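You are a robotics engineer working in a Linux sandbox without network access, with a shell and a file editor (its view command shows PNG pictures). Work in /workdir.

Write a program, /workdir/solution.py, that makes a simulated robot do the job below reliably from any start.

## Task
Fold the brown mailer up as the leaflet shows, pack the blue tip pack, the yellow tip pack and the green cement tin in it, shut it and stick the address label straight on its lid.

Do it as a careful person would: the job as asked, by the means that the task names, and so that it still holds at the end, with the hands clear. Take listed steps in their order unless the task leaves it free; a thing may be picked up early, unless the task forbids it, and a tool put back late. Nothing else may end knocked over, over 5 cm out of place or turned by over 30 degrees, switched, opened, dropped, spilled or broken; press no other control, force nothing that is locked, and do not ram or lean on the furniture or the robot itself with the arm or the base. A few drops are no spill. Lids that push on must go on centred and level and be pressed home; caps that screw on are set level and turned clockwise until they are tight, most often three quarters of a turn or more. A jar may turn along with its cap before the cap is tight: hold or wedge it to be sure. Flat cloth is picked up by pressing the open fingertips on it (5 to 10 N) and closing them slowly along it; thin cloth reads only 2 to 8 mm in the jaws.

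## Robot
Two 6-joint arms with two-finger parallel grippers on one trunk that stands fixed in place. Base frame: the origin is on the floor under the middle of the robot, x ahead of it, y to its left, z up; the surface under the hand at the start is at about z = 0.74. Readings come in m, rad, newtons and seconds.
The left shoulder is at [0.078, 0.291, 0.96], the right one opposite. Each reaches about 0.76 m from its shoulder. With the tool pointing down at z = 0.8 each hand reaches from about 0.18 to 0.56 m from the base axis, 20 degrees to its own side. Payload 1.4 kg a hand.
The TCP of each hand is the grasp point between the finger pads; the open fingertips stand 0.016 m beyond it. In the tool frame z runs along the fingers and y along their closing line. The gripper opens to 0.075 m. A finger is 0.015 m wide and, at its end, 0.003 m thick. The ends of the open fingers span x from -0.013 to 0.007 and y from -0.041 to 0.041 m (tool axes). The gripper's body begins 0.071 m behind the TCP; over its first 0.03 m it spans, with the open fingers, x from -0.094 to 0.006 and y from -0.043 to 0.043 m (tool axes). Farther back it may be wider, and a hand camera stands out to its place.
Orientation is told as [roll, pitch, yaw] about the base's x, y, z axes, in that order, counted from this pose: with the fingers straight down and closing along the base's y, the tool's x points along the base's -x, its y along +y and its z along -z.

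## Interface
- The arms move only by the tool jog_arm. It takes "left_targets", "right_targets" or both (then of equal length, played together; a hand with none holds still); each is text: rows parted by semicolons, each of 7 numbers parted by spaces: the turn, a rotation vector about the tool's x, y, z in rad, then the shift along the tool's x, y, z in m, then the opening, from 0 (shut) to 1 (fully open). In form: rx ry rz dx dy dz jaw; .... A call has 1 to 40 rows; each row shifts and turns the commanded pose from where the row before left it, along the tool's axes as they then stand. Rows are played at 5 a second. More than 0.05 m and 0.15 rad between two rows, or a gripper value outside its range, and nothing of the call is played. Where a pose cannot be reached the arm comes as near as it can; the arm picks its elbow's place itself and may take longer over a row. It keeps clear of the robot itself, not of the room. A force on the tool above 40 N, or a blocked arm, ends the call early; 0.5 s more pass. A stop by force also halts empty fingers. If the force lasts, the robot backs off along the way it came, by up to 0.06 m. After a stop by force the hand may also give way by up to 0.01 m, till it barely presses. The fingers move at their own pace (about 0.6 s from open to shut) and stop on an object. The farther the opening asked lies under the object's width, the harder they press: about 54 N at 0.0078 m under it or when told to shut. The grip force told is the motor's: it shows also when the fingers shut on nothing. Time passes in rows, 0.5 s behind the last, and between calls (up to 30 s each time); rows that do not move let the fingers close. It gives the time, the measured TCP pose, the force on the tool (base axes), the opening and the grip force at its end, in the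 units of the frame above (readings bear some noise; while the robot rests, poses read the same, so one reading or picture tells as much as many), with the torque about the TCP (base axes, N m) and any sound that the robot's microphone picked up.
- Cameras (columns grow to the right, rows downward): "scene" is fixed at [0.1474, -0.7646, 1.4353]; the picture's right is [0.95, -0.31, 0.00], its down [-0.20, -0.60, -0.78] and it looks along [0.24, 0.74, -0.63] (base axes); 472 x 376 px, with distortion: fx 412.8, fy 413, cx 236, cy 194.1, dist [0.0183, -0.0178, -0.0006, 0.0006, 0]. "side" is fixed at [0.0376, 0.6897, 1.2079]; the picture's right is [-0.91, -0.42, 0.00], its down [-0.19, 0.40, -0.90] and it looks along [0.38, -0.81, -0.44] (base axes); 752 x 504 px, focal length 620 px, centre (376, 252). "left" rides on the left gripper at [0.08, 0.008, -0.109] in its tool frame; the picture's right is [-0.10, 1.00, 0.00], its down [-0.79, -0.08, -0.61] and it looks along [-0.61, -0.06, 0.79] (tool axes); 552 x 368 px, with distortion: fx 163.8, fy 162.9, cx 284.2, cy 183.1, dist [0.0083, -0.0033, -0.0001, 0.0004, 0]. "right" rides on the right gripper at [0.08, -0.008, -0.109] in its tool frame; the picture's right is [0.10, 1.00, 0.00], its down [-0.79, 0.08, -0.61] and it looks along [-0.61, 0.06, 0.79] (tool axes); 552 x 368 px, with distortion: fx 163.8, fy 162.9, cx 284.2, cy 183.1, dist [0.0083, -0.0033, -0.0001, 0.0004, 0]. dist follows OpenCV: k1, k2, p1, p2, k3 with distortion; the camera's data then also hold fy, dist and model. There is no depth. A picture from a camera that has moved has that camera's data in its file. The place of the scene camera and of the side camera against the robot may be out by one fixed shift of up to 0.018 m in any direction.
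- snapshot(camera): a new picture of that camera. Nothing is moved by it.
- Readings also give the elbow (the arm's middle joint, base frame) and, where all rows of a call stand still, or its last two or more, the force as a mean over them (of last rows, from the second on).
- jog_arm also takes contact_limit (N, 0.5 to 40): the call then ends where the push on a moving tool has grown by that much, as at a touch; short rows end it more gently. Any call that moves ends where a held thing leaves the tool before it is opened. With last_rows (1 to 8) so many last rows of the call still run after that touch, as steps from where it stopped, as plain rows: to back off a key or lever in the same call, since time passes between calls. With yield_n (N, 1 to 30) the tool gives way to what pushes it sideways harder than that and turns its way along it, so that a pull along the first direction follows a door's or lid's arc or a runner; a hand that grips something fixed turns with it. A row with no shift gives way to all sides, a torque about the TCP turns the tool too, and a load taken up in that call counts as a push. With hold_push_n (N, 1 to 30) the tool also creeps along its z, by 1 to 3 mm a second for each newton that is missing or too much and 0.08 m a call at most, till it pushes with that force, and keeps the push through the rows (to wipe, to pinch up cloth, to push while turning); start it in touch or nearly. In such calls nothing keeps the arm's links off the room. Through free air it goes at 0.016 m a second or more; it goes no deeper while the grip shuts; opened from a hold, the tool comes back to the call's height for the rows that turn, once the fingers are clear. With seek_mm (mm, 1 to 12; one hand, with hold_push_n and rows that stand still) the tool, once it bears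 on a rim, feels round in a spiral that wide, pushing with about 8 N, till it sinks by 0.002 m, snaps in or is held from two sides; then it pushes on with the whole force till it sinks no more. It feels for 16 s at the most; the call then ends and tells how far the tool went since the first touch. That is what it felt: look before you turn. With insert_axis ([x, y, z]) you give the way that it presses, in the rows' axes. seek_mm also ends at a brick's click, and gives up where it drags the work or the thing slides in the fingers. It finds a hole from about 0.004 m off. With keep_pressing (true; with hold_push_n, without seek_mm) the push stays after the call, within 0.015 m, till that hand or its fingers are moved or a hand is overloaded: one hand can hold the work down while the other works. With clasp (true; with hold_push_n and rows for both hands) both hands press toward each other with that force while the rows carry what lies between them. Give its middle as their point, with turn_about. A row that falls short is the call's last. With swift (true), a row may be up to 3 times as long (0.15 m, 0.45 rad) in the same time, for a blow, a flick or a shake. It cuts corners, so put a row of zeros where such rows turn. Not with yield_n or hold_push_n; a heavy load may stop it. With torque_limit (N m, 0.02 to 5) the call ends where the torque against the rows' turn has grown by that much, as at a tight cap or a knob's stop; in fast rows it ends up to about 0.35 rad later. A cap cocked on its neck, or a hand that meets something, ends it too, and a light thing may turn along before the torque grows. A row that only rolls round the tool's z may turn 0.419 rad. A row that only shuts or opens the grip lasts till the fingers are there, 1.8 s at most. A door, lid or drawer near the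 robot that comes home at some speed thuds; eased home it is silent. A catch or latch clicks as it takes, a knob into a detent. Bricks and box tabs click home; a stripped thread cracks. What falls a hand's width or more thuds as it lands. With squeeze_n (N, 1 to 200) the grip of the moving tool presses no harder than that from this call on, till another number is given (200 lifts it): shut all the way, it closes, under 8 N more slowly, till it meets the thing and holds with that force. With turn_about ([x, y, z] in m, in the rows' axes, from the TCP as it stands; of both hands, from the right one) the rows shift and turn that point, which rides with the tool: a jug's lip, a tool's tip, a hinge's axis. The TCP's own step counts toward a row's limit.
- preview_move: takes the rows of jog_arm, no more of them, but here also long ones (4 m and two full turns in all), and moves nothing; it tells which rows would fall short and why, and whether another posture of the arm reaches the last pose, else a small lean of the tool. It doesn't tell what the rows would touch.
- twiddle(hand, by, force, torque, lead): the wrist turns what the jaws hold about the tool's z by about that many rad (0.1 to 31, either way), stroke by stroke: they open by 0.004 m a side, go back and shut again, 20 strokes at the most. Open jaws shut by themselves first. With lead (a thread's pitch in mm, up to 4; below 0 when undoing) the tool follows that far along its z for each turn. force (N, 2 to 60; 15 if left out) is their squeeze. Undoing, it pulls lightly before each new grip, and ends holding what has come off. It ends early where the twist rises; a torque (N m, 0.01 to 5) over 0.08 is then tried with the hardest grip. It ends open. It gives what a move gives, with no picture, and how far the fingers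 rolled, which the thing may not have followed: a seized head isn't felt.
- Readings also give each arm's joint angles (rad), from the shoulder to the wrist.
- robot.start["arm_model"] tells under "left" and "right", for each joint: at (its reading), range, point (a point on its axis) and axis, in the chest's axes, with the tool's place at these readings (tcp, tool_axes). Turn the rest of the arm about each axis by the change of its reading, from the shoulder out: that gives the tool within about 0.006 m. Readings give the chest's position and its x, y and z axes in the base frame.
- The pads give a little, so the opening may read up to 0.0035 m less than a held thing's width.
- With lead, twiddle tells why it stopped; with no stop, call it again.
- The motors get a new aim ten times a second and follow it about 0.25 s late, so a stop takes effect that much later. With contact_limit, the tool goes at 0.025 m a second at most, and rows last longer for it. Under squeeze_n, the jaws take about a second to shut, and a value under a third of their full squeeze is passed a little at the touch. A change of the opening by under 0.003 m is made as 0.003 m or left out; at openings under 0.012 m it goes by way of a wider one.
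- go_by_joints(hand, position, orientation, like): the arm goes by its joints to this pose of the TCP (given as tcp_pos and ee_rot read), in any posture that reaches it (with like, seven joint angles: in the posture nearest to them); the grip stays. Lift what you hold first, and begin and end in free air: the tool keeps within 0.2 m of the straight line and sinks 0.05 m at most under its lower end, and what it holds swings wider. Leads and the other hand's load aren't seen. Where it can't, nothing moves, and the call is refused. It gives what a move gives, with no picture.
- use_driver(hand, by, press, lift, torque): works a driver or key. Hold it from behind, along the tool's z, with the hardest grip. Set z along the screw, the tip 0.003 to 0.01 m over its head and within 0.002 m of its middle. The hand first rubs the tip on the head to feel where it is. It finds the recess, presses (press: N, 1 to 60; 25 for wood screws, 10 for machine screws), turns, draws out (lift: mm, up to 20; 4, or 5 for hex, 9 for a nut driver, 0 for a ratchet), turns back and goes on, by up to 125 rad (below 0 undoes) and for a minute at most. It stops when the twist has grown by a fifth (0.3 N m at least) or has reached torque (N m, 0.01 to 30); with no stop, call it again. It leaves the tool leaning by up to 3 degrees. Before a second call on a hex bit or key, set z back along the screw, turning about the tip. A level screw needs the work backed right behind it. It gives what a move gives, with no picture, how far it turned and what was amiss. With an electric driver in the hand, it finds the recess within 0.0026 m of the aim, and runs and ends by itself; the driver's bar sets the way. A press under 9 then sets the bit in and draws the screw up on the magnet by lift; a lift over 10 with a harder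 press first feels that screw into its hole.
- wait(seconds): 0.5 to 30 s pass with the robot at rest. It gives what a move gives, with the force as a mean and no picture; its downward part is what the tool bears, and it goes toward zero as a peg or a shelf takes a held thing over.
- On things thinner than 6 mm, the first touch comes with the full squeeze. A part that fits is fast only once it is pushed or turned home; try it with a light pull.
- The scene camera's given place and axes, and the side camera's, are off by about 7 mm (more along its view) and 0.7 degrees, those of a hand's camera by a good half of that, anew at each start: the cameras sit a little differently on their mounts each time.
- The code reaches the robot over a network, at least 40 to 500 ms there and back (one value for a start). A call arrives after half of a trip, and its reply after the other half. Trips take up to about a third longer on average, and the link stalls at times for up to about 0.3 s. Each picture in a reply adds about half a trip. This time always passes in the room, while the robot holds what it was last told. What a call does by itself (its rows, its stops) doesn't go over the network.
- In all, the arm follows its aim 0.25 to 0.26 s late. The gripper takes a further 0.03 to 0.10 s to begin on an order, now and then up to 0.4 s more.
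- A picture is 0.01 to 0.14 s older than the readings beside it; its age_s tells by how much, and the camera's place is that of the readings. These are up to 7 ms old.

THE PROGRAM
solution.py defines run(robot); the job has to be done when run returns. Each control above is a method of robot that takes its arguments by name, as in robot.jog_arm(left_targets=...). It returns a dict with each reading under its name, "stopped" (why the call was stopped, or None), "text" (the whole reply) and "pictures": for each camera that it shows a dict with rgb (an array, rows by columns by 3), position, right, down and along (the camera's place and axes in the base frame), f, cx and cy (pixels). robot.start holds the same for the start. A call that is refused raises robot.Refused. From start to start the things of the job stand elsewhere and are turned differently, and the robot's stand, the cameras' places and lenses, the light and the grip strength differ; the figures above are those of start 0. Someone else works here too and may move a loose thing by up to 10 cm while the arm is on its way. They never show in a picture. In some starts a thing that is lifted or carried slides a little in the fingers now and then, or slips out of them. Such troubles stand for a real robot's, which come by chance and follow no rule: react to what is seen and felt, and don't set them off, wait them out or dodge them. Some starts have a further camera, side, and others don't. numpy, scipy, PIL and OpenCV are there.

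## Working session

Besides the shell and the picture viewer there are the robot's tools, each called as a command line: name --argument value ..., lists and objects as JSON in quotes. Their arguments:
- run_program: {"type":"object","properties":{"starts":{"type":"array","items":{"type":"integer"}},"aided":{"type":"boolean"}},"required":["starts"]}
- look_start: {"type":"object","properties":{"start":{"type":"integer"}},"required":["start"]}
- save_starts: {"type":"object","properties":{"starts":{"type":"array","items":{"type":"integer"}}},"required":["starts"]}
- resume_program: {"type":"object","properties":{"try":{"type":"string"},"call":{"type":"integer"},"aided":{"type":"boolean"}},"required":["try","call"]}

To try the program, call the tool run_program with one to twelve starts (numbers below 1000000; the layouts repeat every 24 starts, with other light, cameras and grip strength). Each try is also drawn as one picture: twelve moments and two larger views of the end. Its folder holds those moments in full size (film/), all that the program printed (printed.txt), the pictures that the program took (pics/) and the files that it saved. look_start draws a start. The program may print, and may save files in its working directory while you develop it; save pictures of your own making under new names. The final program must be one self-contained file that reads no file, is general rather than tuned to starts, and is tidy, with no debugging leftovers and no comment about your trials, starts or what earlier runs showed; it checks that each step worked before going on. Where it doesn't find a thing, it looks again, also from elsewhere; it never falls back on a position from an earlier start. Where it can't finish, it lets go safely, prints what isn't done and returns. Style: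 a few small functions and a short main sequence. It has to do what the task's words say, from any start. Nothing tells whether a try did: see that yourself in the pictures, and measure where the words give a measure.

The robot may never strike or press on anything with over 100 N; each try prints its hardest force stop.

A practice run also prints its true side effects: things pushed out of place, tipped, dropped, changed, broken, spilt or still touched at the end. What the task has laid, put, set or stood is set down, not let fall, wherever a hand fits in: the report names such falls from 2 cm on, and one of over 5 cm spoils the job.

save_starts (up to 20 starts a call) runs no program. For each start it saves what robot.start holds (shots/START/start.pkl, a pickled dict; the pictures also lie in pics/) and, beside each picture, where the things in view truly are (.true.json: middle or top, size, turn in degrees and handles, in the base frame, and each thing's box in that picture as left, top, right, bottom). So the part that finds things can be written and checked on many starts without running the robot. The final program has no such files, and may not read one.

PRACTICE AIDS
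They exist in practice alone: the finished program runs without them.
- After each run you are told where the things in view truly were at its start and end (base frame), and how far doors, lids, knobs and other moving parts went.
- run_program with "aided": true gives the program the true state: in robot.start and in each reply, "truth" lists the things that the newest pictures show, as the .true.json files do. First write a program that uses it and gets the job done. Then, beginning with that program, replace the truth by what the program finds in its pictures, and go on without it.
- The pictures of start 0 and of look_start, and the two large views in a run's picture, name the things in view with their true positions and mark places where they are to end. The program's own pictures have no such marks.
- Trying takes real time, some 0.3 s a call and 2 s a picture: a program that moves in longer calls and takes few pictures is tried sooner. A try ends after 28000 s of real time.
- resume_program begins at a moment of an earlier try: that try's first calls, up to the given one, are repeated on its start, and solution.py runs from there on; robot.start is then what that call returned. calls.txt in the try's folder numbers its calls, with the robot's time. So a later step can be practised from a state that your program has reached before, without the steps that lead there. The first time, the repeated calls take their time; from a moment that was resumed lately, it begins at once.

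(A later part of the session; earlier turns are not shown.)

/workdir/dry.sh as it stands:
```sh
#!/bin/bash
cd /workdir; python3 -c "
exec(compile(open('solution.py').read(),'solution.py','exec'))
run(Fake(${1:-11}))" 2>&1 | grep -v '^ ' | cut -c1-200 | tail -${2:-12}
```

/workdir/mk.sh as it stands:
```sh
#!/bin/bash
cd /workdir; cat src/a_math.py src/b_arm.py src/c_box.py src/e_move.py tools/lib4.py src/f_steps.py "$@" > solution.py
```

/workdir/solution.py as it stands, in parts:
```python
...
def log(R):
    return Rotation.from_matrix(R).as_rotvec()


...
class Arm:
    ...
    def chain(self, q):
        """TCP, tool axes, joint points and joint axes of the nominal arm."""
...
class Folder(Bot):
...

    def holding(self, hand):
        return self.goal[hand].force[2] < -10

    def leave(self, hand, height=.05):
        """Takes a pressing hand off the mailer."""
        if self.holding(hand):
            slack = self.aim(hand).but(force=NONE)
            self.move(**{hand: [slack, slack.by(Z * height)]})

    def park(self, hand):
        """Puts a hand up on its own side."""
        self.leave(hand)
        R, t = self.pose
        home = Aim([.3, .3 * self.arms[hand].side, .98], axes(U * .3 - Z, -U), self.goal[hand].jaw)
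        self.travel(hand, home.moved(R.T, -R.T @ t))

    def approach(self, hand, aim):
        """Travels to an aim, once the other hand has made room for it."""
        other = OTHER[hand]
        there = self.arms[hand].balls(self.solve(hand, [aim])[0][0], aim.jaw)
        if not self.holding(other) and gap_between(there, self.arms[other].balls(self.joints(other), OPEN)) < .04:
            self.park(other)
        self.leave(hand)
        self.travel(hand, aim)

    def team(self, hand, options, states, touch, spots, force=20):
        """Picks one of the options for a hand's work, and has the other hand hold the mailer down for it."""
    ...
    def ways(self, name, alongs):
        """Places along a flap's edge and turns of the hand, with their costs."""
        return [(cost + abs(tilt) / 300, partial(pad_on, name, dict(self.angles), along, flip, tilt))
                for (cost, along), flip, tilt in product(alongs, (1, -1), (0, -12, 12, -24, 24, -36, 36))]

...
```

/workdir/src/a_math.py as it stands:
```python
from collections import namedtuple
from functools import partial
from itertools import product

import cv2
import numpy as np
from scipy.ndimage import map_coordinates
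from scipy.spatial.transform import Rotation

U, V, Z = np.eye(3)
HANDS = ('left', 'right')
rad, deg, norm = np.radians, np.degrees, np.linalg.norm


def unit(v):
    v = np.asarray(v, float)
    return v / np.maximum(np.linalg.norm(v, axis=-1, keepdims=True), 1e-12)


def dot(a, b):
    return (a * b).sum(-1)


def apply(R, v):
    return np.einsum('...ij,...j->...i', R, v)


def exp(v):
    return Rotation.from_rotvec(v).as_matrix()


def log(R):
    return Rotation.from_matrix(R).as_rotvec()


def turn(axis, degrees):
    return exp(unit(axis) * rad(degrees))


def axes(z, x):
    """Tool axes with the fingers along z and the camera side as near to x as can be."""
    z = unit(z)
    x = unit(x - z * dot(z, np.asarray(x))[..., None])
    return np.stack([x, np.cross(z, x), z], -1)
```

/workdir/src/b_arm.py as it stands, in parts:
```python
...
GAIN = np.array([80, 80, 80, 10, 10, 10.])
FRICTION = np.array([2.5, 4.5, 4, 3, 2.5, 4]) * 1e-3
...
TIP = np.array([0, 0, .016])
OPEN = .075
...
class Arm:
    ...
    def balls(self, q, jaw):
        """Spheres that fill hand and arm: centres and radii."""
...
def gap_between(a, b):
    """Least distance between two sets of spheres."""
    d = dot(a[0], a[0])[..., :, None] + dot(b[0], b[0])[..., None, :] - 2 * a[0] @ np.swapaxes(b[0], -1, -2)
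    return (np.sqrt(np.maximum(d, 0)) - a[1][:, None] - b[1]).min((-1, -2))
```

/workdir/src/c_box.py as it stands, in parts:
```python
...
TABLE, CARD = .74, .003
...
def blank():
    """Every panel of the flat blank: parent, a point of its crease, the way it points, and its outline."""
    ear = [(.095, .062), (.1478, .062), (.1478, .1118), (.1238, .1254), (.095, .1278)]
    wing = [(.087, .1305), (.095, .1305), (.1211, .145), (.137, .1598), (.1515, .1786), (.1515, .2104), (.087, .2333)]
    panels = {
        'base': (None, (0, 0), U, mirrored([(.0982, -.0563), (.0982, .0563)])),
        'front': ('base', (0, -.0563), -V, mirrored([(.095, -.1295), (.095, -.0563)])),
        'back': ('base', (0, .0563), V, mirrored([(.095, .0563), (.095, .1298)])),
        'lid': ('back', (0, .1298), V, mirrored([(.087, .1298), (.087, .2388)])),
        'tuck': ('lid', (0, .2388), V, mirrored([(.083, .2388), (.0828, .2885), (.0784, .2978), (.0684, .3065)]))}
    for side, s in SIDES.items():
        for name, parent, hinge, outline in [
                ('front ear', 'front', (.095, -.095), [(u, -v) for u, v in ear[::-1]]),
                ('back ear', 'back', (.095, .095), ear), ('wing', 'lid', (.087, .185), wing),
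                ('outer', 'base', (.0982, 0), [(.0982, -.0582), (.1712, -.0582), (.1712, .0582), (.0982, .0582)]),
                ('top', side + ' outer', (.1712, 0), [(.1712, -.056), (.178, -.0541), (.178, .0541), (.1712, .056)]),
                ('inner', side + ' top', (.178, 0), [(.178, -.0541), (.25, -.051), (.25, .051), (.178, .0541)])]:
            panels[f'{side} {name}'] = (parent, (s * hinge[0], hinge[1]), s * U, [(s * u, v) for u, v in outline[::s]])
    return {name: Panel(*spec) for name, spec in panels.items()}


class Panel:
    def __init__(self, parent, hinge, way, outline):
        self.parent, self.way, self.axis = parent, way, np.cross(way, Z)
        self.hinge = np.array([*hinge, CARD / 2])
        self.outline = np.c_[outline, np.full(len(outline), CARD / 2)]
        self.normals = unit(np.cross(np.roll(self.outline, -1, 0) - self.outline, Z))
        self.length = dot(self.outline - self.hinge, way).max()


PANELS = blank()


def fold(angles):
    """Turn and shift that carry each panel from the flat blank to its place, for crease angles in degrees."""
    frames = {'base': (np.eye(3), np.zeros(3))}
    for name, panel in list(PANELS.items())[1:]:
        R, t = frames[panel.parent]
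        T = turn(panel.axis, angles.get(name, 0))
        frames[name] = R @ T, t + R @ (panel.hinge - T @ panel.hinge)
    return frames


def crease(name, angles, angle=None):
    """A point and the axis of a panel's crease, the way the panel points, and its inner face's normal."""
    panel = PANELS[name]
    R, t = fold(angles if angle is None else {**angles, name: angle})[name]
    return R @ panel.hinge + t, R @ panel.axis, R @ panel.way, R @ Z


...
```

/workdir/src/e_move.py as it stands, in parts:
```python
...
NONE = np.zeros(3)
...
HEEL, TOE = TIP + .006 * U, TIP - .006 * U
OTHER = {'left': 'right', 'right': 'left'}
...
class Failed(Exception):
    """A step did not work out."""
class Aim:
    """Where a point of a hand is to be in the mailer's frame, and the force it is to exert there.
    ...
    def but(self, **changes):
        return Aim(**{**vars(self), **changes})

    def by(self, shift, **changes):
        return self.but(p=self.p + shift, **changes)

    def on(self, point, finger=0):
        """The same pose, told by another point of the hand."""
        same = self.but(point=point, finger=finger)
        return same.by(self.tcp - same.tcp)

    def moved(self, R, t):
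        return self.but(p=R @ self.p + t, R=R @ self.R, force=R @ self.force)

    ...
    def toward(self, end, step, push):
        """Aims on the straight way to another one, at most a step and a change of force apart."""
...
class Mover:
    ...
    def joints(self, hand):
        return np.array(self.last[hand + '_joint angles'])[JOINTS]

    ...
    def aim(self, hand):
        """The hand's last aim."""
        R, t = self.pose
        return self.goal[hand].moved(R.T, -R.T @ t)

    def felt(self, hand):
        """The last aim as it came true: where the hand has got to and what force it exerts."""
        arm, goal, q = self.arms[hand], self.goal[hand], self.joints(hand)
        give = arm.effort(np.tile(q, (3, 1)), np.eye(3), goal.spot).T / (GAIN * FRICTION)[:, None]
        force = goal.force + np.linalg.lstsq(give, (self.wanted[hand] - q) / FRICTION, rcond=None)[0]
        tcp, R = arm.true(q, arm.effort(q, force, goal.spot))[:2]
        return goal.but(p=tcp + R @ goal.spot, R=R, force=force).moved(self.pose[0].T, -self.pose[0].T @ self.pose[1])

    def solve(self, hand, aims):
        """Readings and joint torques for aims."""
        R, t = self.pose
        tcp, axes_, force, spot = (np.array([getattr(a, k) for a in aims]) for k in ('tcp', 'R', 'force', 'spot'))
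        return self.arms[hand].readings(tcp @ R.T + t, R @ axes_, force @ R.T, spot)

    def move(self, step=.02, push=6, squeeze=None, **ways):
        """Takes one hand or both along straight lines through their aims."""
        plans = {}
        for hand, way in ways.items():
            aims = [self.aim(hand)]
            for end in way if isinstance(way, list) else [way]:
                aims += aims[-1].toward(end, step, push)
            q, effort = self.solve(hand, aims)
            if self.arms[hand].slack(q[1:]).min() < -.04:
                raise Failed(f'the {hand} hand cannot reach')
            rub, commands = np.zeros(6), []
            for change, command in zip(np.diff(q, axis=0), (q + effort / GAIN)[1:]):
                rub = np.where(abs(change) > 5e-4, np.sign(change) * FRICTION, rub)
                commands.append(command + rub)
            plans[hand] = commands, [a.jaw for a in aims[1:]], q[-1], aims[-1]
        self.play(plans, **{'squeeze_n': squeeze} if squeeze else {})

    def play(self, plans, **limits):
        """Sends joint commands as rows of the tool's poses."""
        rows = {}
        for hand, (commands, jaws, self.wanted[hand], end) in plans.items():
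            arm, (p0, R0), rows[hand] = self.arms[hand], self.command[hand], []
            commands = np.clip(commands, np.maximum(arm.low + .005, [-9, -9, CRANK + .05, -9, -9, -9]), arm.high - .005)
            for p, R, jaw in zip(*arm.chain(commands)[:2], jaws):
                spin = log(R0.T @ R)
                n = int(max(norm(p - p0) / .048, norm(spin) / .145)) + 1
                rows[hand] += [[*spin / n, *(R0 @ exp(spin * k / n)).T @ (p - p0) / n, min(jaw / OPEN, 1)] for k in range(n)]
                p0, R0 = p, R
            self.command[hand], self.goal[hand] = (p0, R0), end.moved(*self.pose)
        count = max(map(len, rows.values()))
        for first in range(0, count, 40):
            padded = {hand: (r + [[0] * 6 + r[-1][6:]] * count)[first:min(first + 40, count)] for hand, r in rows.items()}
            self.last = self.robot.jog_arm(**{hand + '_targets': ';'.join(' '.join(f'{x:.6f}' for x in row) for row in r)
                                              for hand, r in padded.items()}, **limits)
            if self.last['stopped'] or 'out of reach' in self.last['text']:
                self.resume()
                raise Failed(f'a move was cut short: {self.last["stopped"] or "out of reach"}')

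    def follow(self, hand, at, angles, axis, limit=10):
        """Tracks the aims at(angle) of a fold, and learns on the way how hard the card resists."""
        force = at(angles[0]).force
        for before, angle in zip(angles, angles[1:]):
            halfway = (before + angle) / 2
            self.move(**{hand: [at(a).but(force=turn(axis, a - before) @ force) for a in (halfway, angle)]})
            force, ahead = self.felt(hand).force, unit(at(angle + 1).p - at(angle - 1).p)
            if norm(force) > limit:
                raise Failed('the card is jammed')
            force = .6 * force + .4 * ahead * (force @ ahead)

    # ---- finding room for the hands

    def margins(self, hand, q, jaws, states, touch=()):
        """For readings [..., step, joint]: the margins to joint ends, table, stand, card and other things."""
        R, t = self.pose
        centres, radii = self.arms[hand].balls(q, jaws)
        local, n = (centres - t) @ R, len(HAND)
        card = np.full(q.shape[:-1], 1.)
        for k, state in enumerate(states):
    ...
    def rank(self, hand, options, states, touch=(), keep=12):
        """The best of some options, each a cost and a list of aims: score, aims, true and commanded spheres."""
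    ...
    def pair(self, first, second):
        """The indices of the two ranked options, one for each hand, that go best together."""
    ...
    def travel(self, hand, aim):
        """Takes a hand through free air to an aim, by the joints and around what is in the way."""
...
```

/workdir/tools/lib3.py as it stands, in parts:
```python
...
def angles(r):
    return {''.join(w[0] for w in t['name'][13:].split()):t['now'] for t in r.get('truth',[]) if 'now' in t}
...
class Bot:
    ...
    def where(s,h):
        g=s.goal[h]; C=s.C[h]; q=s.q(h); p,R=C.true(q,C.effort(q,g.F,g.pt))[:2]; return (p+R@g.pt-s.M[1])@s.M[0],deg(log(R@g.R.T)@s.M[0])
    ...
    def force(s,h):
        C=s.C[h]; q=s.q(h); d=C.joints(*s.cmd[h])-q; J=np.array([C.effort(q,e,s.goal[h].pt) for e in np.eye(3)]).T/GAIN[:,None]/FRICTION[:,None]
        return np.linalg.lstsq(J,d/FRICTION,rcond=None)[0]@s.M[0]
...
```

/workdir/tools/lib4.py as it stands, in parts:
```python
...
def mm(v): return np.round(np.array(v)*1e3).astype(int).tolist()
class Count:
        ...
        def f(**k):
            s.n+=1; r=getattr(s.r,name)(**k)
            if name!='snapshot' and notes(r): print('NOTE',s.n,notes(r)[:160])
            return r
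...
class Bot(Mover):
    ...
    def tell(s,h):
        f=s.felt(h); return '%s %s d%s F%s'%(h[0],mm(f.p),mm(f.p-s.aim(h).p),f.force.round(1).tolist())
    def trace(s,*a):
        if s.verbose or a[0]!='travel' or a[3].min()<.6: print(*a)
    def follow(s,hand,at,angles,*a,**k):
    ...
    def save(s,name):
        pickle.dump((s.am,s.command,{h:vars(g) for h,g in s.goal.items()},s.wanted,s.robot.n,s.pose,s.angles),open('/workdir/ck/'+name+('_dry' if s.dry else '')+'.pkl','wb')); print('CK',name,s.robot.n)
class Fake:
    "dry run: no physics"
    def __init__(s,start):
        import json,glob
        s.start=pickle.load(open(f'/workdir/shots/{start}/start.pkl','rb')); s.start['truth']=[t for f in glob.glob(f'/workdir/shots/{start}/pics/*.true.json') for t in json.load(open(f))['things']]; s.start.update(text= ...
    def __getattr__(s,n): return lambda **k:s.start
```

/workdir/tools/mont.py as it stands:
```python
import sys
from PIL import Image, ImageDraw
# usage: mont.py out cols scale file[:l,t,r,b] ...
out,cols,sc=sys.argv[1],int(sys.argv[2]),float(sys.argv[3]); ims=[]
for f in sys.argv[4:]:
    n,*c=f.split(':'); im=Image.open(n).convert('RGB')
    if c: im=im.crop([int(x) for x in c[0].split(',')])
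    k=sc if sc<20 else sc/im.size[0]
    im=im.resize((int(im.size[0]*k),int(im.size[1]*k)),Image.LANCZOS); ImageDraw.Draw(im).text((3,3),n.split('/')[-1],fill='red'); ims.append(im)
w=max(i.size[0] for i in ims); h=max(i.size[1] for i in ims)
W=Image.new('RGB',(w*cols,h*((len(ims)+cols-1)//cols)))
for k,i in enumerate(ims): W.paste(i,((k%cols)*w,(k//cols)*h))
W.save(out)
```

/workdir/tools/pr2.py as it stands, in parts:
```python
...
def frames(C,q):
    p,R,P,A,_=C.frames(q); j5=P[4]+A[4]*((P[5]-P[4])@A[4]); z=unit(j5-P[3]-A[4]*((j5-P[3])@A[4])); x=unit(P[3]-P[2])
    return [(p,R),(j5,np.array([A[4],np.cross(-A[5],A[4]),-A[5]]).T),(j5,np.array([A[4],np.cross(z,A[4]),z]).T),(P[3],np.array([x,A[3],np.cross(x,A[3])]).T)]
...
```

View /workdir/v/m.png

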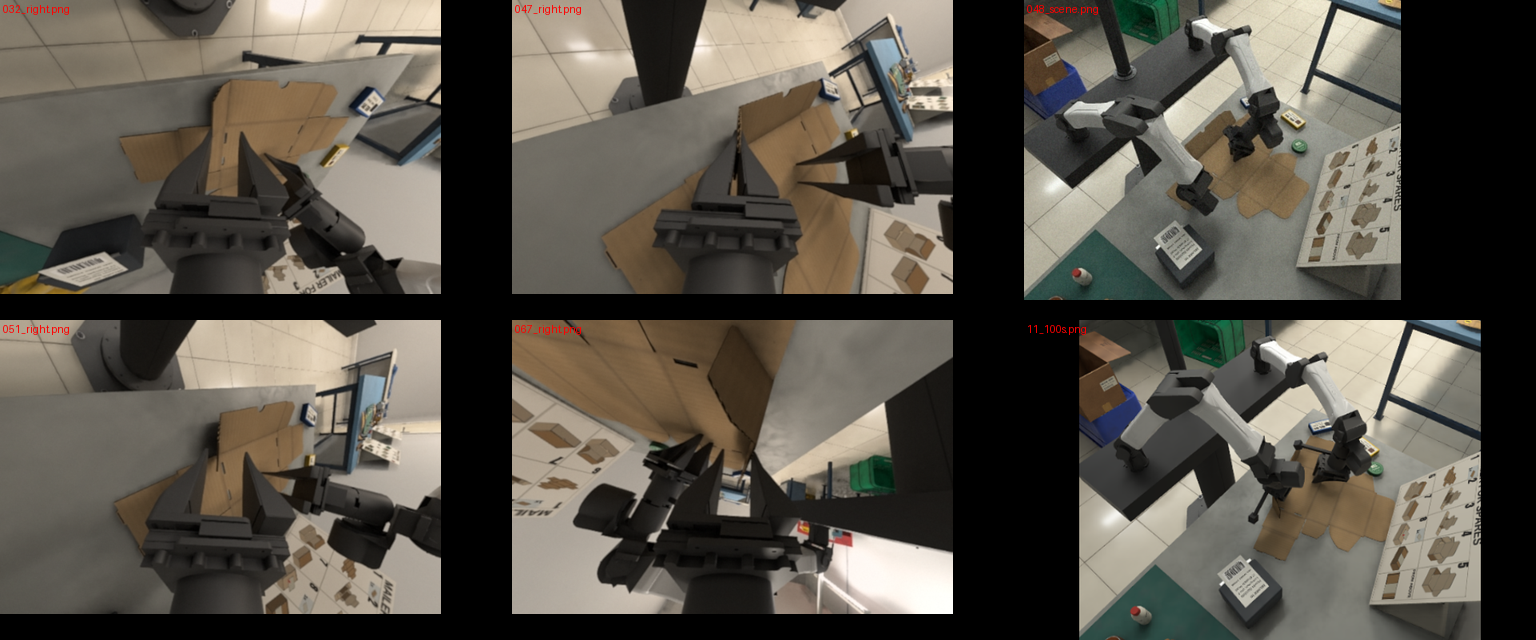

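```bash
cd /workdir
python - <<'E'
s=open('src/c_box.py').read()
s=s.replace("'base': (None, (0, 0), U,","'base': (None, (0, .0563), -V,")
s=s.replace("'back': ('base', (0, .0563)","'back': (None, (0, .0563)")
s=s.replace("(.095, -.1295)","(.095, -.1278)")
s=s.replace("""    frames = {'base': (np.eye(3), np.zeros(3))}
    for name, panel in list(PANELS.items())[1:]:
        R, t = frames[panel.parent]""","""    frames = {}
    for name, panel in PANELS.items():
        R, t = frames.get(panel.parent, (np.eye(3), np.zeros(3)))""")
s=s.replace("""        self.length = dot(self.outline - self.hinge, way).max()
""","""        self.length = dot(self.outline - self.hinge, way).max()

    def reach(self):
        \"\"\"From the crease straight on to the edge of the blank.\"\"\"
        return self.length + sum(p.reach() for p in PANELS.values() if PANELS.get(p.parent) is self and p.way @ self.way > .9)
""")
open('src/c_box.py','w').write(s)
s=open('src/e_move.py').read()
a=s.index("    def move(self"); b=s.index("    def play(self")
s=s[:a]+'''    def holding(self, hand):
        return self.goal[hand].force[2] < -12

    def move(self, step=.02, push=6, squeeze=None, brace=False, **ways):
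        """Takes one hand or both along straight lines through their aims.
        With brace, the hand that holds the mailer down pushes back as hard as the other one pushes."""
        paths, plans = {}, {}
        for hand, way in ways.items():
            paths[hand] = aims = [self.aim(hand)]
            for end in way if isinstance(way, list) else [way]:
                aims += aims[-1].toward(end, step, push)
            if brace and self.holding(OTHER[hand]):
                hold = self.aim(OTHER[hand])
                paths[OTHER[hand]] = [hold.but(force=[*-.8 * a.force[:2], hold.force[2]]) for a in aims]
        for hand, aims in paths.items():
            q, effort = self.solve(hand, aims)
            if self.arms[hand].slack(q[1:]).min() < -.04:
                raise Failed(f'the {hand} hand cannot reach')
            rub, commands = np.zeros(6), []
            for change, command in zip(np.diff(q, axis=0), (q + effort / GAIN)[1:]):
                rub = np.where(abs(change) > 5e-4 if hand in ways else False, np.sign(change) * FRICTION, rub)
                commands.append(command + rub)
            plans[hand] = commands, [a.jaw for a in aims[1:]], q[-1], aims[-1]
        self.play(plans, **{'squeeze_n': squeeze} if squeeze else {})

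'''+s[b:]
a=s.index("    def follow(self"); b=s.index("    # ---- finding room")
s=s[:a]+'''    def follow(self, hand, at, marks, limit=10):
        """Tracks the aims at(mark) of a fold, and learns on the way how hard the card resists."""
        ahead = lambda m: unit(at(m + .5).p - at(m - .5).p)
        along, across = 0, NONE
        for before, mark in zip(marks, marks[1:]):
            self.move(**{hand: [at(m).but(force=at(m).force + along * ahead(m) + across) for m in ((before + mark) / 2, mark)]},
                      brace=True)
            extra = self.felt(hand).force - at(mark).force
            self.trace('step', round(mark), self.tell(hand))
            if norm(extra) > limit:
                raise Failed('the card is jammed')
            along = extra @ ahead(mark)
            across = .5 * (extra - along * ahead(mark))

'''+s[b:]
open('src/e_move.py','w').write(s)
s=open('tools/lib4.py').read()
s=s.replace("if s.verbose or a[0]!='travel' or a[3].min()<.6: print(*a)","if s.verbose if a[0]=='step' else a[0]!='travel' or a[3].min()<.6: print(*a)")
s=s.replace("class Fake:","""def guard(f):
    def g(robot):
        try: f(robot)
        except Failed as e: print('FAILED',e)
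    return g
class Fake:""")
open('tools/lib4.py','w').write(s)
E
cat > src/f_steps.py <<'E'


# ---------------------------------------------------------------- folding

ON_BASE = [(abs(u) * 2, (u, v)) for u, v in product((-.06, -.03, 0, .03, .06), (-.02, .01, .04))]
ON_BACK = [(abs(u) * 2, (u, .1)) for u in (-.06, -.04, -.02, 0, .02, .04, .06)]


def steps(start, end, size):
    return np.linspace(start, end, int(abs(end - start) / size) + 2)


def pad_on(name, angles, along, flip, tilt, angle, lean, depth=0., jaw=.03):
    """The pad of the rear finger behind a flap's free edge, its tip reaching by depth past that edge."""
    hinge, axis, way, up = crease(name, angles, 0)
    out, face = crease(name, angles, angle)[2:]
    leaning = turn(-axis, lean)
    R = leaning @ turn(way, tilt) @ axes(-up, axis * flip)
    corner = TIP - .006 * U * np.sign(np.round(R[:, 0] @ leaning @ up, 3))
    down = -leaning @ up if face @ leaning @ up > 0 else -out
    edge = hinge + axis * along + out * PANELS[name].reach() - face * CARD / 2
    return Aim(edge + depth * down, R, jaw, point=corner, finger=np.sign(R[:, 1] @ way))


def pinch_on(name, point, inward, flip, slant, angles):
    """Shut fingertips at a point of a panel, given on the flat blank; they point inward, turned by slant."""
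    R, t = fold(angles)[name]
    return Aim(R @ [*point, CARD / 2] + t, R @ turn(Z, slant) @ axes(inward, np.cross(Z, inward) * flip), point=TIP * .5)


class Folder(Bot):
    def stands(self, hand, spots, force):
        """Ways for a hand to press the mailer down with both fingertips."""
        R, t = self.pose
        options = []
        for (cost, spot), tilt, swing, flip in product(spots, (12, 28, 42), range(-120, 121, 30), (0, 180)):
            out = turn(Z, swing) @ unit(((t - self.arms[hand].foot) @ R + [*spot, 0]) * [1, 1, 0])
            hand_axes = axes(out * np.sin(rad(tilt)) - Z * np.cos(rad(tilt)), -out) @ turn(Z, flip)
            options.append((cost + tilt / 1000, [Aim([*spot, CARD], hand_axes, .03, force, TOE if flip else HEEL)]))
        return options

    def leave(self, hand, height=.05):
        """Takes a pressing hand off the mailer."""
        if self.holding(hand):
            slack = self.aim(hand).but(force=NONE)
            self.move(**{hand: [slack, slack.by(Z * height)]})

    def park(self, hand):
        """Puts a hand up on its own side."""
        self.leave(hand)
        R, t = self.pose
        home = Aim([.3, .3 * self.arms[hand].side, .98], axes(U * .3 - Z, -U), self.goal[hand].jaw)
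        self.travel(hand, home.moved(R.T, -R.T @ t))

    def approach(self, hand, aim):
        """Travels to an aim, once the other hand has made room for it."""
        other = OTHER[hand]
        there = self.arms[hand].balls(self.solve(hand, [aim])[0][0], aim.jaw)
        busy = self.holding(other) or self.goal[other].jaw == 0
        if not busy and gap_between(there, self.arms[other].balls(self.joints(other), OPEN)) < .04:
            self.park(other)
        self.leave(hand)
        self.travel(hand, aim)

    def team(self, hand, options, states, touch, spots, brace=NONE):
        """Picks one of the options for a hand's work, and has the other hand hold the mailer down for it."""
        other, press = OTHER[hand], -24 * Z
        work = self.rank(hand, options, states, touch, keep=40)
        stands = self.stands(other, spots, press + brace)
        held = self.aim(other).but(force=press + brace)
        if self.holding(other):
            stands += [(cost - .25, [held]) for cost, spot in spots if norm(held.p[:2] - spot) < .015]
        choice, stand = self.pair(work, self.rank(other, stands, states, keep=60))
        stand = stands[stand][1][0]
        self.trace('team', hand, mm(stand.p), stand.R[:, 2].round(1), self.margin[0][:4], self.margin[1][:4], *self.margin[2:])
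        if stand is not held:
            self.approach(other, stand.by(Z * .05, force=NONE))
            self.move(**{other: [stand.but(force=NONE), stand.but(force=press)]})
        return choice

    def pads(self, name, alongs):
        """Places along a flap's edge and turns of the hand, with their costs."""
        return [(cost + abs(tilt) / 300, partial(pad_on, name, dict(self.angles), along, flip, tilt))
                for (cost, along), flip, tilt in product(alongs, (1, -1), (0, -12, 12, -24, 24, -36, 36))]

    def pry(self, hand, name, alongs, spots, angle=45):
        """Lifts a flap off the table by the friction of a pad on its edge, until its crease takes a set."""
        def at(pad, a):
            way, face = crease(name, self.angles, a)[2:]
            return pad(a, 12 - .7 * a, jaw=.04).by(face * .0005, force=-6 * way + 2 * face * min(1, a / 14))
        pads, out = self.pads(name, alongs), crease(name, self.angles, 0)[2]
        pad = pads[self.team(hand, [(cost, [at(pad, 0), at(pad, angle)]) for cost, pad in pads],
                             [{name: 0}, {name: angle}], [name, 'front'], spots, 4 * out)][1]
        self.trace('pry', name, pad.args[2:])
        start = pad(0, 12, jaw=.04)
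        self.approach(hand, start.by(out * .01 + Z * .03))
        self.move(**{hand: [start.by(out * .007), start.by(out * .007, force=-3 * Z)]}, step=.01)
        self.move(**{hand: [start.but(force=-3 * out - 3 * Z), start.but(force=-6 * out - 3 * Z)]}, step=.003, push=1.5, brace=True)
        self.move(**{hand: [at(pad, a) for a in steps(0, angle, 3)]}, push=1.5, brace=True)
        self.trace('pried', self.tell(hand)); self.look(hand, pose=False)
        end = self.aim(hand).but(force=NONE)
        self.move(**{hand: [end.by(out * .008), end.by(out * .03 + Z * .015)]}, brace=True)
        self.look(hand, pose=name != 'base')

    def get_behind(self, hand, at, start, out):
        behind = at(start).by(out * .02)
        self.approach(hand, behind.by(Z * .04))
        self.move(**{hand: [behind, at(start)]}, step=.01)

    def sweeping(self, pad, a):
        return pad(a, np.interp(a, [15, 60, 120, 165], [25, 20, 5, 3]), .013)

    def overbend(self, hand, name, alongs, spots, angle=176):
        """Pushes a flap that stands off the table over onto its neighbour, and lets it come back upright."""
        start, out = self.angles[name], crease(name, self.angles, 0)[2]
        pads, marks = self.pads(name, alongs), np.linspace(start, angle, 6)
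        at = partial(self.sweeping, pads[self.team(hand, [(cost, [self.sweeping(pad, a) for a in marks]) for cost, pad in pads],
                                                   [{name: a} for a in marks], [name], spots, 3 * out)][1])
        self.trace('overbend', name, at.args[0].args[2:])
        self.get_behind(hand, at, start, out)
        self.follow(hand, at, [*steps(start, angle, 14), angle]); self.look(hand, pose=False)
        self.move(**{hand: [at(a) for a in steps(angle, 78, 10)]}, brace=True)
        self.move(**{hand: at(78).by(out * .005 + Z * .04)})
        self.angles[name] = 88

    def bend_front(self, hand):
        """Tips the base up about the back crease, pinches the front wall and sets the base down again behind it."""
        start, top = self.angles['base'], 52
        state = lambda k: {'base': top * (1 - k / 100), 'front': .8 * k}

        def under(pad, a):
            return pad(a, np.interp(a, [15, top], [25, 90 - top]), np.interp(a, [15, top], [.013, .02]))

        def lowered(pad, k):
            (R0, t0), (R, t) = fold(state(0))['front'], fold(state(k))['front']
            return under(pad, top).but(jaw=CARD).on(TIP).but(jaw=0).moved(R @ R0.T, t - R @ R0.T @ t0)
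        pads = self.pads('base', [(abs(u) * 2, u) for u in (-.07, -.05, -.03, .03, .05, .07)])
        options = [(cost, [under(pad, start), under(pad, top), lowered(pad, 50), lowered(pad, 100)]) for cost, pad in pads]
        pad = pads[self.team(hand, options, [{'base': start}, state(0), state(50), state(100)], ['front'], ON_BACK, -2 * V)][1]
        self.trace('bend', pad.args[2:])
        self.get_behind(hand, partial(under, pad), start, -V)
        self.follow(hand, partial(under, pad), steps(start, top, 10))
        self.move(**{hand: self.aim(hand).but(jaw=0)}, squeeze=200)
        self.trace('pinch', self.last[hand + '_width']); self.look(hand, pose=False)
        self.follow(hand, partial(lowered, pad), steps(0, 100, 15)); self.look(hand, pose=False)
        end = lowered(pad, 100).but(jaw=.05)
        self.move(**{hand: [end, end.by(Z * .04)]}, brace=True)
        self.angles.update(base=0, front=38)
E
cat > exp/e26.py <<'E'


@guard
def run(robot):
    b=Folder(robot,11); b.verbose=True
    def D(n,a):
        if b.dry: b.angles[n]=a
    al=[(abs(u)*2,u) for u in(-.07,-.05,-.03,.03,.05,.07)]
    b.pry('right','base',al,ON_BACK,40); b.look('side','left',pose=False); b.angles['base']=max(b.angles.get('back',0),12); b.angles['back']=0; b.save('a')
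    def look(*c,**k): Bot.look(b,*c,**k); b.angles['back']=0
    b.look=look
    b.bend_front('right'); del b.look; b.angles['back']=20; b.leave('left',.06); b.look('right','scene'); b.save('b'); b.verbose=False
    b.overbend('right','front',al,ON_BASE); b.look('right','scene','side'); b.save('c')
E
./mk.sh exp/e26.py; time ./dry.sh 11 40 | grep -v ^step
```

```text
team right [0, 100, 3] [ 0.7  0.  -0.7] [0.645 0.026 0.067 0.056] [0.739 0.017 0.3   0.016] 0.043 0.04
pry base (-0.03, -1, -24)
pried r [30, -85, 119] d[0, 0, 0] F[-0.0, 5.9, -2.3]
CK a 7
team right [0, 100, 3] [ 0.7  0.  -0.7] [0.883 0.048 0.049 0.017] [0.739 0.017 0.3   0.017] 0.049 0.036
bend (-0.07, -1, 0)
pinch 0.075
CK b 24
team right [-60, 40, 3] [-0.   0.2 -1. ] [0.503 0.031 0.055 0.021] [0.865 0.026 0.171 0.007] 0.028 0.029
overbend front (-0.05, -1, -36)
CK c 42
real	0m5.906s
user	0m5.793s
sys	0m0.121s
```

run_program --starts '[11]' --aided true

```text
start 11: the program ran to its end; ended at 9 s after 2 calls; force stops 0; side effects: parcel back is still touched; picture: runs/039_start11/film.png
truly, at the start (base frame, m): brown mailer middle [0.421, -0.001, 0.741], turned -98.0 degrees; blue tip pack middle [0.369, 0.274, 0.749], turned -116.0 degrees; brown mailer inside top [0.425, -0.001, 0.743], turned -98.0 degrees; yellow tip pack middle [0.551, 0.285, 0.749], turned 166.0 degrees; green cement tin middle [0.632, 0.184, 0.748], turned 66.0 degrees; address label middle [0.54, -0.367, 0.815], turned -99.0 degrees; brown mailer right front ear middle [0.313, -0.107, 0.741], turned to -0.0 degrees (shut 90.0, open 0.0); brown mailer right outer wall middle [0.402, -0.135, 0.741], turned to -0.0 degrees (shut 90.0, open 0.0); brown mailer right wall top middle [0.396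, -0.174, 0.741], turned to 0.0 degrees (shut 90.0, open 0.0); brown mailer right inner wall middle [0.391, -0.213, 0.741], turned to 0.0 degrees (shut 90.0, open 0.0); brown mailer front wall middle [0.329, 0.012, 0.741], turned to -0.0 degrees (shut 90.0, open 0.0); brown mailer right back ear middle [0.495, -0.133, 0.741], turned to 0.0 degrees (shut 90.0, open 0.0); brown mailer back wall middle [0.513, -0.014, 0.741], turned to -0.0 degrees (shut 90.0, open 0.0); brown mailer left front ear middle [0.347, 0.131, 0.741], turned to -0.0 degrees (shut 90.0, open 0.0); brown mailer right lid wing middle [0.587, -0.139, 0.741], turned to 0.0 degrees (shut 90.0, open 0.0); brown mailer left outer wall middle [0.439, 0.133, 0.741], turned to -0.0 degrees (shut 90.0, open 0.0)
truly, at the end (base frame, m): brown mailer middle [0.421, -0.002, 0.742], turned -98.0 degrees; blue tip pack middle [0.369, 0.274, 0.749], turned -116.0 degrees; brown mailer inside top [0.425, -0.002, 0.743], turned -98.0 degrees; yellow tip pack middle [0.551, 0.285, 0.749], turned 166.0 degrees; green cement tin middle [0.632, 0.184, 0.748], turned 66.0 degrees; address label middle [0.54, -0.367, 0.815], turned -99.0 degrees; brown mailer back wall middle [0.513, -0.015, 0.742], turned to -0.0 degrees (shut 90.0, open 0.0); brown mailer lid middle [0.603, -0.028, 0.742], turned to 0.0 degrees (shut 90.0, open 0.0); brown mailer left back ear middle [0.528, 0.104, 0.742], turned to 0.0 degrees (shut 90.0, open 0.0); brown mailer right back ear middle [0.495, -0.134, 0.742], turned to 0.0 degrees (shut 90.0, open 0.0); brown mailer left lid wing middle [0.619, 0.085, 0.742], turned to 0.0 degrees (shut 90.0, open 0.0); brown mailer right lid wing middle [0.587, -0.141, 0.742], turned to 0.0 degrees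 (shut 90.0, open 0.0); brown mailer left outer wall middle [0.44, 0.132, 0.742], turned to 0.0 degrees (shut 90.0, open 0.0); brown mailer right outer wall middle [0.402, -0.136, 0.742], turned to 0.0 degrees (shut 90.0, open 0.0); brown mailer tuck flap middle [0.69, -0.04, 0.742], turned to -0.0 degrees (shut 90.0, open 0.0); brown mailer front wall middle [0.329, 0.011, 0.742], turned to -0.0 degrees (shut 90.0, open 0.0)
truly, parts that move: brown mailer right front ear turns from 90 (shut) to 0 (open) degrees: -0 at the start, -0 to -0 on the way, -0 at the end; brown mailer right outer wall turns from 90 (shut) to 0 (open) degrees: -0 at the start, -0 to -0 on the way, 0 at the end; brown mailer right wall top turns from 90 (shut) to 0 (open) degrees: 0 at the start, 0 to 0 on the way, 0 at the end; brown mailer right inner wall turns from 90 (shut) to 0 (open) degrees: 0 at the start, 0 to 0 on the way, 0 at the end; brown mailer front wall turns from 90 (shut) to 0 (open) degrees: -0 at the start, -0 to -0 on the way, -0 at the end; brown mailer right back ear turns from 90 (shut) to 0 (open) degrees: 0 at the start, 0 to 0 on the way, 0 at the end; brown mailer back wall turns from 90 (shut) to 0 (open) degrees: -0 at the start, -0 to -0 on the way, -0 at the end; brown mailer left front ear turns from 90 (shut) to 0 (open) degrees: -0 at the start, -0 to -0 on the way, -0 at the end
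team right [0, 100, 3] [ 0.7  0.  -0.7] [0.645 0.026 0.067 0.056] [0.739 0.017 0.3   0.016] 0.043 0.04
NOTE 2 stopped in row 7 (left hand): the arm was blocked (hand on something outside); the commanded pose is now the measured one
FAILED a move was cut short: stopped in row 7 (left hand): the arm was blocked (hand on something outside); the commanded pose is now the measured one
```

```bash
cd /workdir && cat > /tmp/t.py <<'E'
exec(compile(open('/workdir/solution.py').read(),'solution.py','exec'))
b=Folder(Fake(11),11)
def dev(h,a):
    q,e=b.solve(h,[a]); A=b.arms[h]; p0,R0=A.chain(q[0])[:2]; p,R=A.chain(q[0]+e[0]/GAIN)[:2]; return round(norm(p-p0),3),round(norm(log(R0.T@R)),2),(e[0]/GAIN).round(2)
for spot,F in ((0,.1),24),((0,.04),20),((-.05,.1),22),((-.07,0),22):
    for c,(a,) in b.stands('left',[(0,spot)],-F*Z):
        if a.R[2,2]>-.8 and a.point[0]>0 and a.R[0,2]>.55: print(spot,F,a.R[:,2].round(1),*dev('left',a))
E
python3 /tmp/t.py; cat runs/039_start11/calls.txt | cut -c1-150
```

```text
(0, 0.1) 24 [ 0.6 -0.3 -0.7] 0.159 0.71 [ 0.    0.1   0.02  0.51 -0.09  0.1 ]
(0, 0.1) 24 [ 0.7  0.  -0.7] 0.149 0.41 [ 0.    0.16  0.09  0.13  0.18 -0.  ]
(0, 0.1) 24 [ 0.6  0.4 -0.7] 0.18 0.52 [ 0.    0.16  0.09  0.27  0.1  -0.  ]
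(0, 0.04) 20 [ 0.6 -0.3 -0.7] 0.089 0.2 [ 0.    0.12  0.05 -0.05  0.17 -0.  ]
(0, 0.04) 20 [ 0.7  0.  -0.7] 0.111 0.32 [ 0.    0.12  0.06  0.1   0.15 -0.  ]
(0, 0.04) 20 [ 0.6  0.3 -0.7] 0.138 0.42 [ 0.    0.12  0.07  0.22  0.08 -0.  ]
(-0.05, 0.1) 22 [ 0.6 -0.2 -0.7] 0.158 0.53 [0.   0.16 0.09 0.22 0.17 0.05]
(-0.05, 0.1) 22 [ 0.7  0.1 -0.7] 0.131 0.36 [ 0.    0.14  0.07  0.11  0.17 -0.  ]
(-0.07, 0) 22 [ 0.6 -0.3 -0.7] 0.077 0.2 [ 0.    0.11  0.05 -0.07  0.18 -0.  ]
(-0.07, 0) 22 [ 0.7  0.1 -0.7] 0.102 0.32 [ 0.    0.11  0.06  0.1   0.17 -0.  ]
1 6.2 s jog_arm
2 8.7 s jog_arm
```

```bash
cd /workdir && python - <<'E'
s=open('src/f_steps.py').read()
a=s.index("    def stands("); b=s.index("    def leave(")
s=s[:a]+'''    def stands(self, hand, spots, brace):
        """Ways for a hand to press the mailer down with both fingertips, each as hard as the soft arm may."""
        arm, (R, t) = self.arms[hand], self.pose
        costs, aims = [], []
        for (cost, spot), tilt, swing, flip in product(spots, (12, 28, 42), range(-120, 121, 30), (0, 180)):
            out = turn(Z, swing) @ unit(((t - arm.foot) @ R + [*spot, 0]) * [1, 1, 0])
            hand_axes = axes(out * np.sin(rad(tilt)) - Z * np.cos(rad(tilt)), -out) @ turn(Z, flip)
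            costs.append(cost)
            aims.append(Aim([*spot, CARD], hand_axes, .03, -20 * Z, TOE if flip else HEEL))
        q, effort = self.solve(hand, aims)
        forces = np.clip(20 * .11 / norm(arm.chain(q + effort / GAIN)[0] - arm.chain(q)[0], axis=-1), 13, 25)
        return [(cost + (25 - f) / 40, [aim.but(force=brace - f * Z)]) for cost, aim, f in zip(costs, aims, forces)]

'''+s[b:]
s=s.replace("other, press = OTHER[hand], -24 * Z","other = OTHER[hand]").replace("self.stands(other, spots, press + brace)","self.stands(other, spots, brace)")
s=s.replace("held = self.aim(other).but(force=press + brace)","held = self.aim(other).but(force=brace + self.aim(other).force * Z)")
s=s.replace("stand.but(force=press)","stand.but(force=stand.force * Z)").replace("mm(stand.p), stand.R","mm(stand.p), round(stand.force[2]), stand.R")
open('src/f_steps.py','w').write(s)
E
./mk.sh exp/e26.py; ./dry.sh 11 40 | grep -v ^step
```

```text
team right [-60, 100, 3] -25 [-0.2  0.1 -1. ] [0.651 0.026 0.064 0.038] [0.254 0.024 0.285 0.019] 0.046 0.037
pry base (-0.05, -1, -24)
pried r [50, -85, 119] d[0, 0, 0] F[-0.0, 5.9, -2.3]
CK a 7
team right [-60, 100, 3] -25 [-0.2  0.1 -1. ] [0.868 0.049 0.045 0.033] [0.253 0.024 0.286 0.02 ] 0.053 0.038
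bend (-0.05, -1, -12)
pinch 0.075
CK b 24
team right [-60, 40, 3] -25 [-0.   0.2 -1. ] [0.503 0.031 0.055 0.021] [0.865 0.025 0.171 0.007] 0.028 0.029
travel left 150 [ -0.895   2.689   8.697   1.21  193.428   8.02    1.529] [-0.011  0.081  0.174  0.036  7.737  0.241  0.054]
overbend front (-0.05, -1, -36)
CK c 42
```

run_program --starts '[11]' --aided true

```text
start 11: the program ran to its end; ended at 24 s after 12 calls; force stops 0; side effects: parcel back is still touched; picture: runs/040_start11/film.png
truly, at the start (base frame, m): brown mailer middle [0.421, -0.001, 0.741], turned -98.0 degrees; blue tip pack middle [0.369, 0.274, 0.749], turned -116.0 degrees; brown mailer inside top [0.425, -0.001, 0.743], turned -98.0 degrees; yellow tip pack middle [0.551, 0.285, 0.749], turned 166.0 degrees; green cement tin middle [0.632, 0.184, 0.748], turned 66.0 degrees; address label middle [0.54, -0.367, 0.815], turned -99.0 degrees; brown mailer right front ear middle [0.313, -0.107, 0.741], turned to -0.0 degrees (shut 90.0, open 0.0); brown mailer right outer wall middle [0.402, -0.135, 0.741], turned to -0.0 degrees (shut 90.0, open 0.0); brown mailer right wall top middle [0.396, -0.174, 0.741], turned to 0.0 degrees (shut 90.0, open 0.0); brown mailer right inner wall middle [0.391, -0.213, 0.741], turned to 0.0 degrees (shut 90.0, open 0.0); brown mailer front wall middle [0.329, 0.012, 0.741], turned to -0.0 degrees (shut 90.0, open 0.0); brown mailer right back ear middle [0.495, -0.133, 0.741], turned to 0.0 degrees (shut 90.0, open 0.0); brown mailer back wall middle [0.513, -0.014, 0.741], turned to -0.0 degrees (shut 90.0, open 0.0); brown mailer left front ear middle [0.347, 0.131, 0.741], turned to -0.0 degrees (shut 90.0, open 0.0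); brown mailer right lid wing middle [0.587, -0.139, 0.741], turned to 0.0 degrees (shut 90.0, open 0.0); brown mailer left outer wall middle [0.439, 0.133, 0.741], turned to -0.0 degrees (shut 90.0, open 0.0)
truly, at the end (base frame, m): brown mailer middle [0.421, -0.002, 0.742], turned -97.0 degrees; blue tip pack middle [0.369, 0.274, 0.749], turned -116.0 degrees; brown mailer inside top [0.425, -0.002, 0.743], turned -97.0 degrees; yellow tip pack middle [0.551, 0.285, 0.749], turned 166.0 degrees; green cement tin middle [0.632, 0.184, 0.748], turned 66.0 degrees; address label middle [0.54, -0.367, 0.815], turned -99.0 degrees; brown mailer left back ear middle [0.527, 0.106, 0.742], turned to 0.1 degrees (shut 90.0, open 0.0); brown mailer back wall middle [0.514, -0.014, 0.741], turned to 0.3 degrees (shut 90.0, open 0.0); brown mailer left lid wing middle [0.618, 0.088, 0.742], turned to 0.1 degrees (shut 90.0, open 0.0); brown mailer lid middle [0.604, -0.025, 0.742], turned to 0.0 degrees (shut 90.0, open 0.0); brown mailer front wall middle [0.329, 0.01, 0.742], turned to -0.7 degrees (shut 90.0, open 0.0); brown mailer right front ear middle [0.315, -0.11, 0.742], turned to -0.1 degrees (shut 90.0, open 0.0); brown mailer left outer wall middle [0.438, 0.132, 0.742], turned to 0.1 degrees (shut 90.0, open 0.0); brown mailer left wall top middle [0.443, 0.172, 0.742], turned to -0.0 degrees (shut 90.0, open 0.0); brown mailer right outer wall middle [0.404, -0.136, 0.742], turned to -0.0 degrees (shut 90.0, open 0.0); brown mailer tuck flap middle [0.691, -0.036, 0.742], turned to -0.0 degrees (shut 90.0, open 0.0)
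truly, parts that move: brown mailer right front ear turns from 90 (shut) to 0 (open) degrees: -0 at the start, -0.1 to -0 on the way, -0.1 at the end; brown mailer right outer wall turns from 90 (shut) to 0 (open) degrees: -0 at the start, -0 to -0 on the way, -0 at the end; brown mailer right wall top turns from 90 (shut) to 0 (open) degrees: 0 at the start, 0 to 0 on the way, -0 at the end; brown mailer right inner wall turns from 90 (shut) to 0 (open) degrees: 0 at the start, 0 to 0 on the way, 0 at the end; brown mailer front wall turns from 90 (shut) to 0 (open) degrees: -0 at the start, -0.7 to -0 on the way, -0.7 at the end; brown mailer right back ear turns from 90 (shut) to 0 (open) degrees: 0 at the start, 0 to 0 on the way, 0 at the end; brown mailer back wall turns from 90 (shut) to 0 (open) degrees: -0 at the start, -0 to 0.3 on the way, 0.3 at the end; brown mailer left front ear turns from 90 (shut) to 0 (open) degrees: -0 at the start, -0 to -0 on the way, -0 at the end
team right [-60, 100, 3] -25 [-0.2  0.1 -1. ] [0.651 0.026 0.064 0.038] [0.254 0.024 0.285 0.019] 0.046 0.037
pry base (-0.05, -1, -24)
pried r [47, -41, 113] d[-3, 44, -6] F[0.3, -0.3, 0.5]
  ([0.421, -0.002, 0.742], -97.0, 0)
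  ([0.421, -0.002, 0.742], -97.0, 0)
  ([0.421, -0.002, 0.742], -97.0, 0)
CK a 11
team right [-60, 100, 3] -25 [-0.2  0.1 -1. ] [0.868 0.049 0.045 0.033] [0.253 0.024 0.286 0.02 ] 0.053 0.038
bend (-0.05, -1, -12)
NOTE 12 right hand out of reach, approached as far as the arm can: row 5 (row 5: the arm would meet the other arm; short by 0.004 m and 0.035 rad)
FAILED a move was cut short: out of reach
```

```bash
cd /workdir && ls runs/040_start11/film runs/040_start11/pics runs/040_start11/views | tr '\n' ' ' && python3 tools/mont.py v/m.png 3 0.9 $(ls runs/040_start11/film/*.png | sed -n '6,8p;12p')  $(ls runs/040_start11/pics/*.png | sed -n '5p;7p'); cat runs/040_start11/calls.txt | tr '\n' ';'
```

```text
runs/040_start11/film: 00_0s.png 01_0s.png 02_6s.png 03_6s.png 04_11s.png 05_11s.png 06_19s.png 07_19s.png 08_24s.png 09_24s.png 10_24s.png 11_24s.png  runs/040_start11/pics: 000_left.json 000_left.png 000_right.json 000_right.png 000_scene.json 000_scene.png 000_side.json 000_side.png 010_right.json 010_right.png 012_right.json 012_right.png 013_side.json 013_side.png 014_left.json 014_left.png  runs/040_start11/views: 007.pkl 009.pkl 010.pkl 011.pkl 1 6.0 s jog_arm;2 8.2 s jog_arm;3 11.4 s jog_arm;4 13.1 s jog_arm;5 14.8 s jog_arm;6 18.8 s jog_arm;7 18.9 s snapshot;8 20.4 s jog_arm;9 20.5 s snapshot;10 20.7 s snapshot;11 20.9 s snapshot;12 23.9 s jog_arm;
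```

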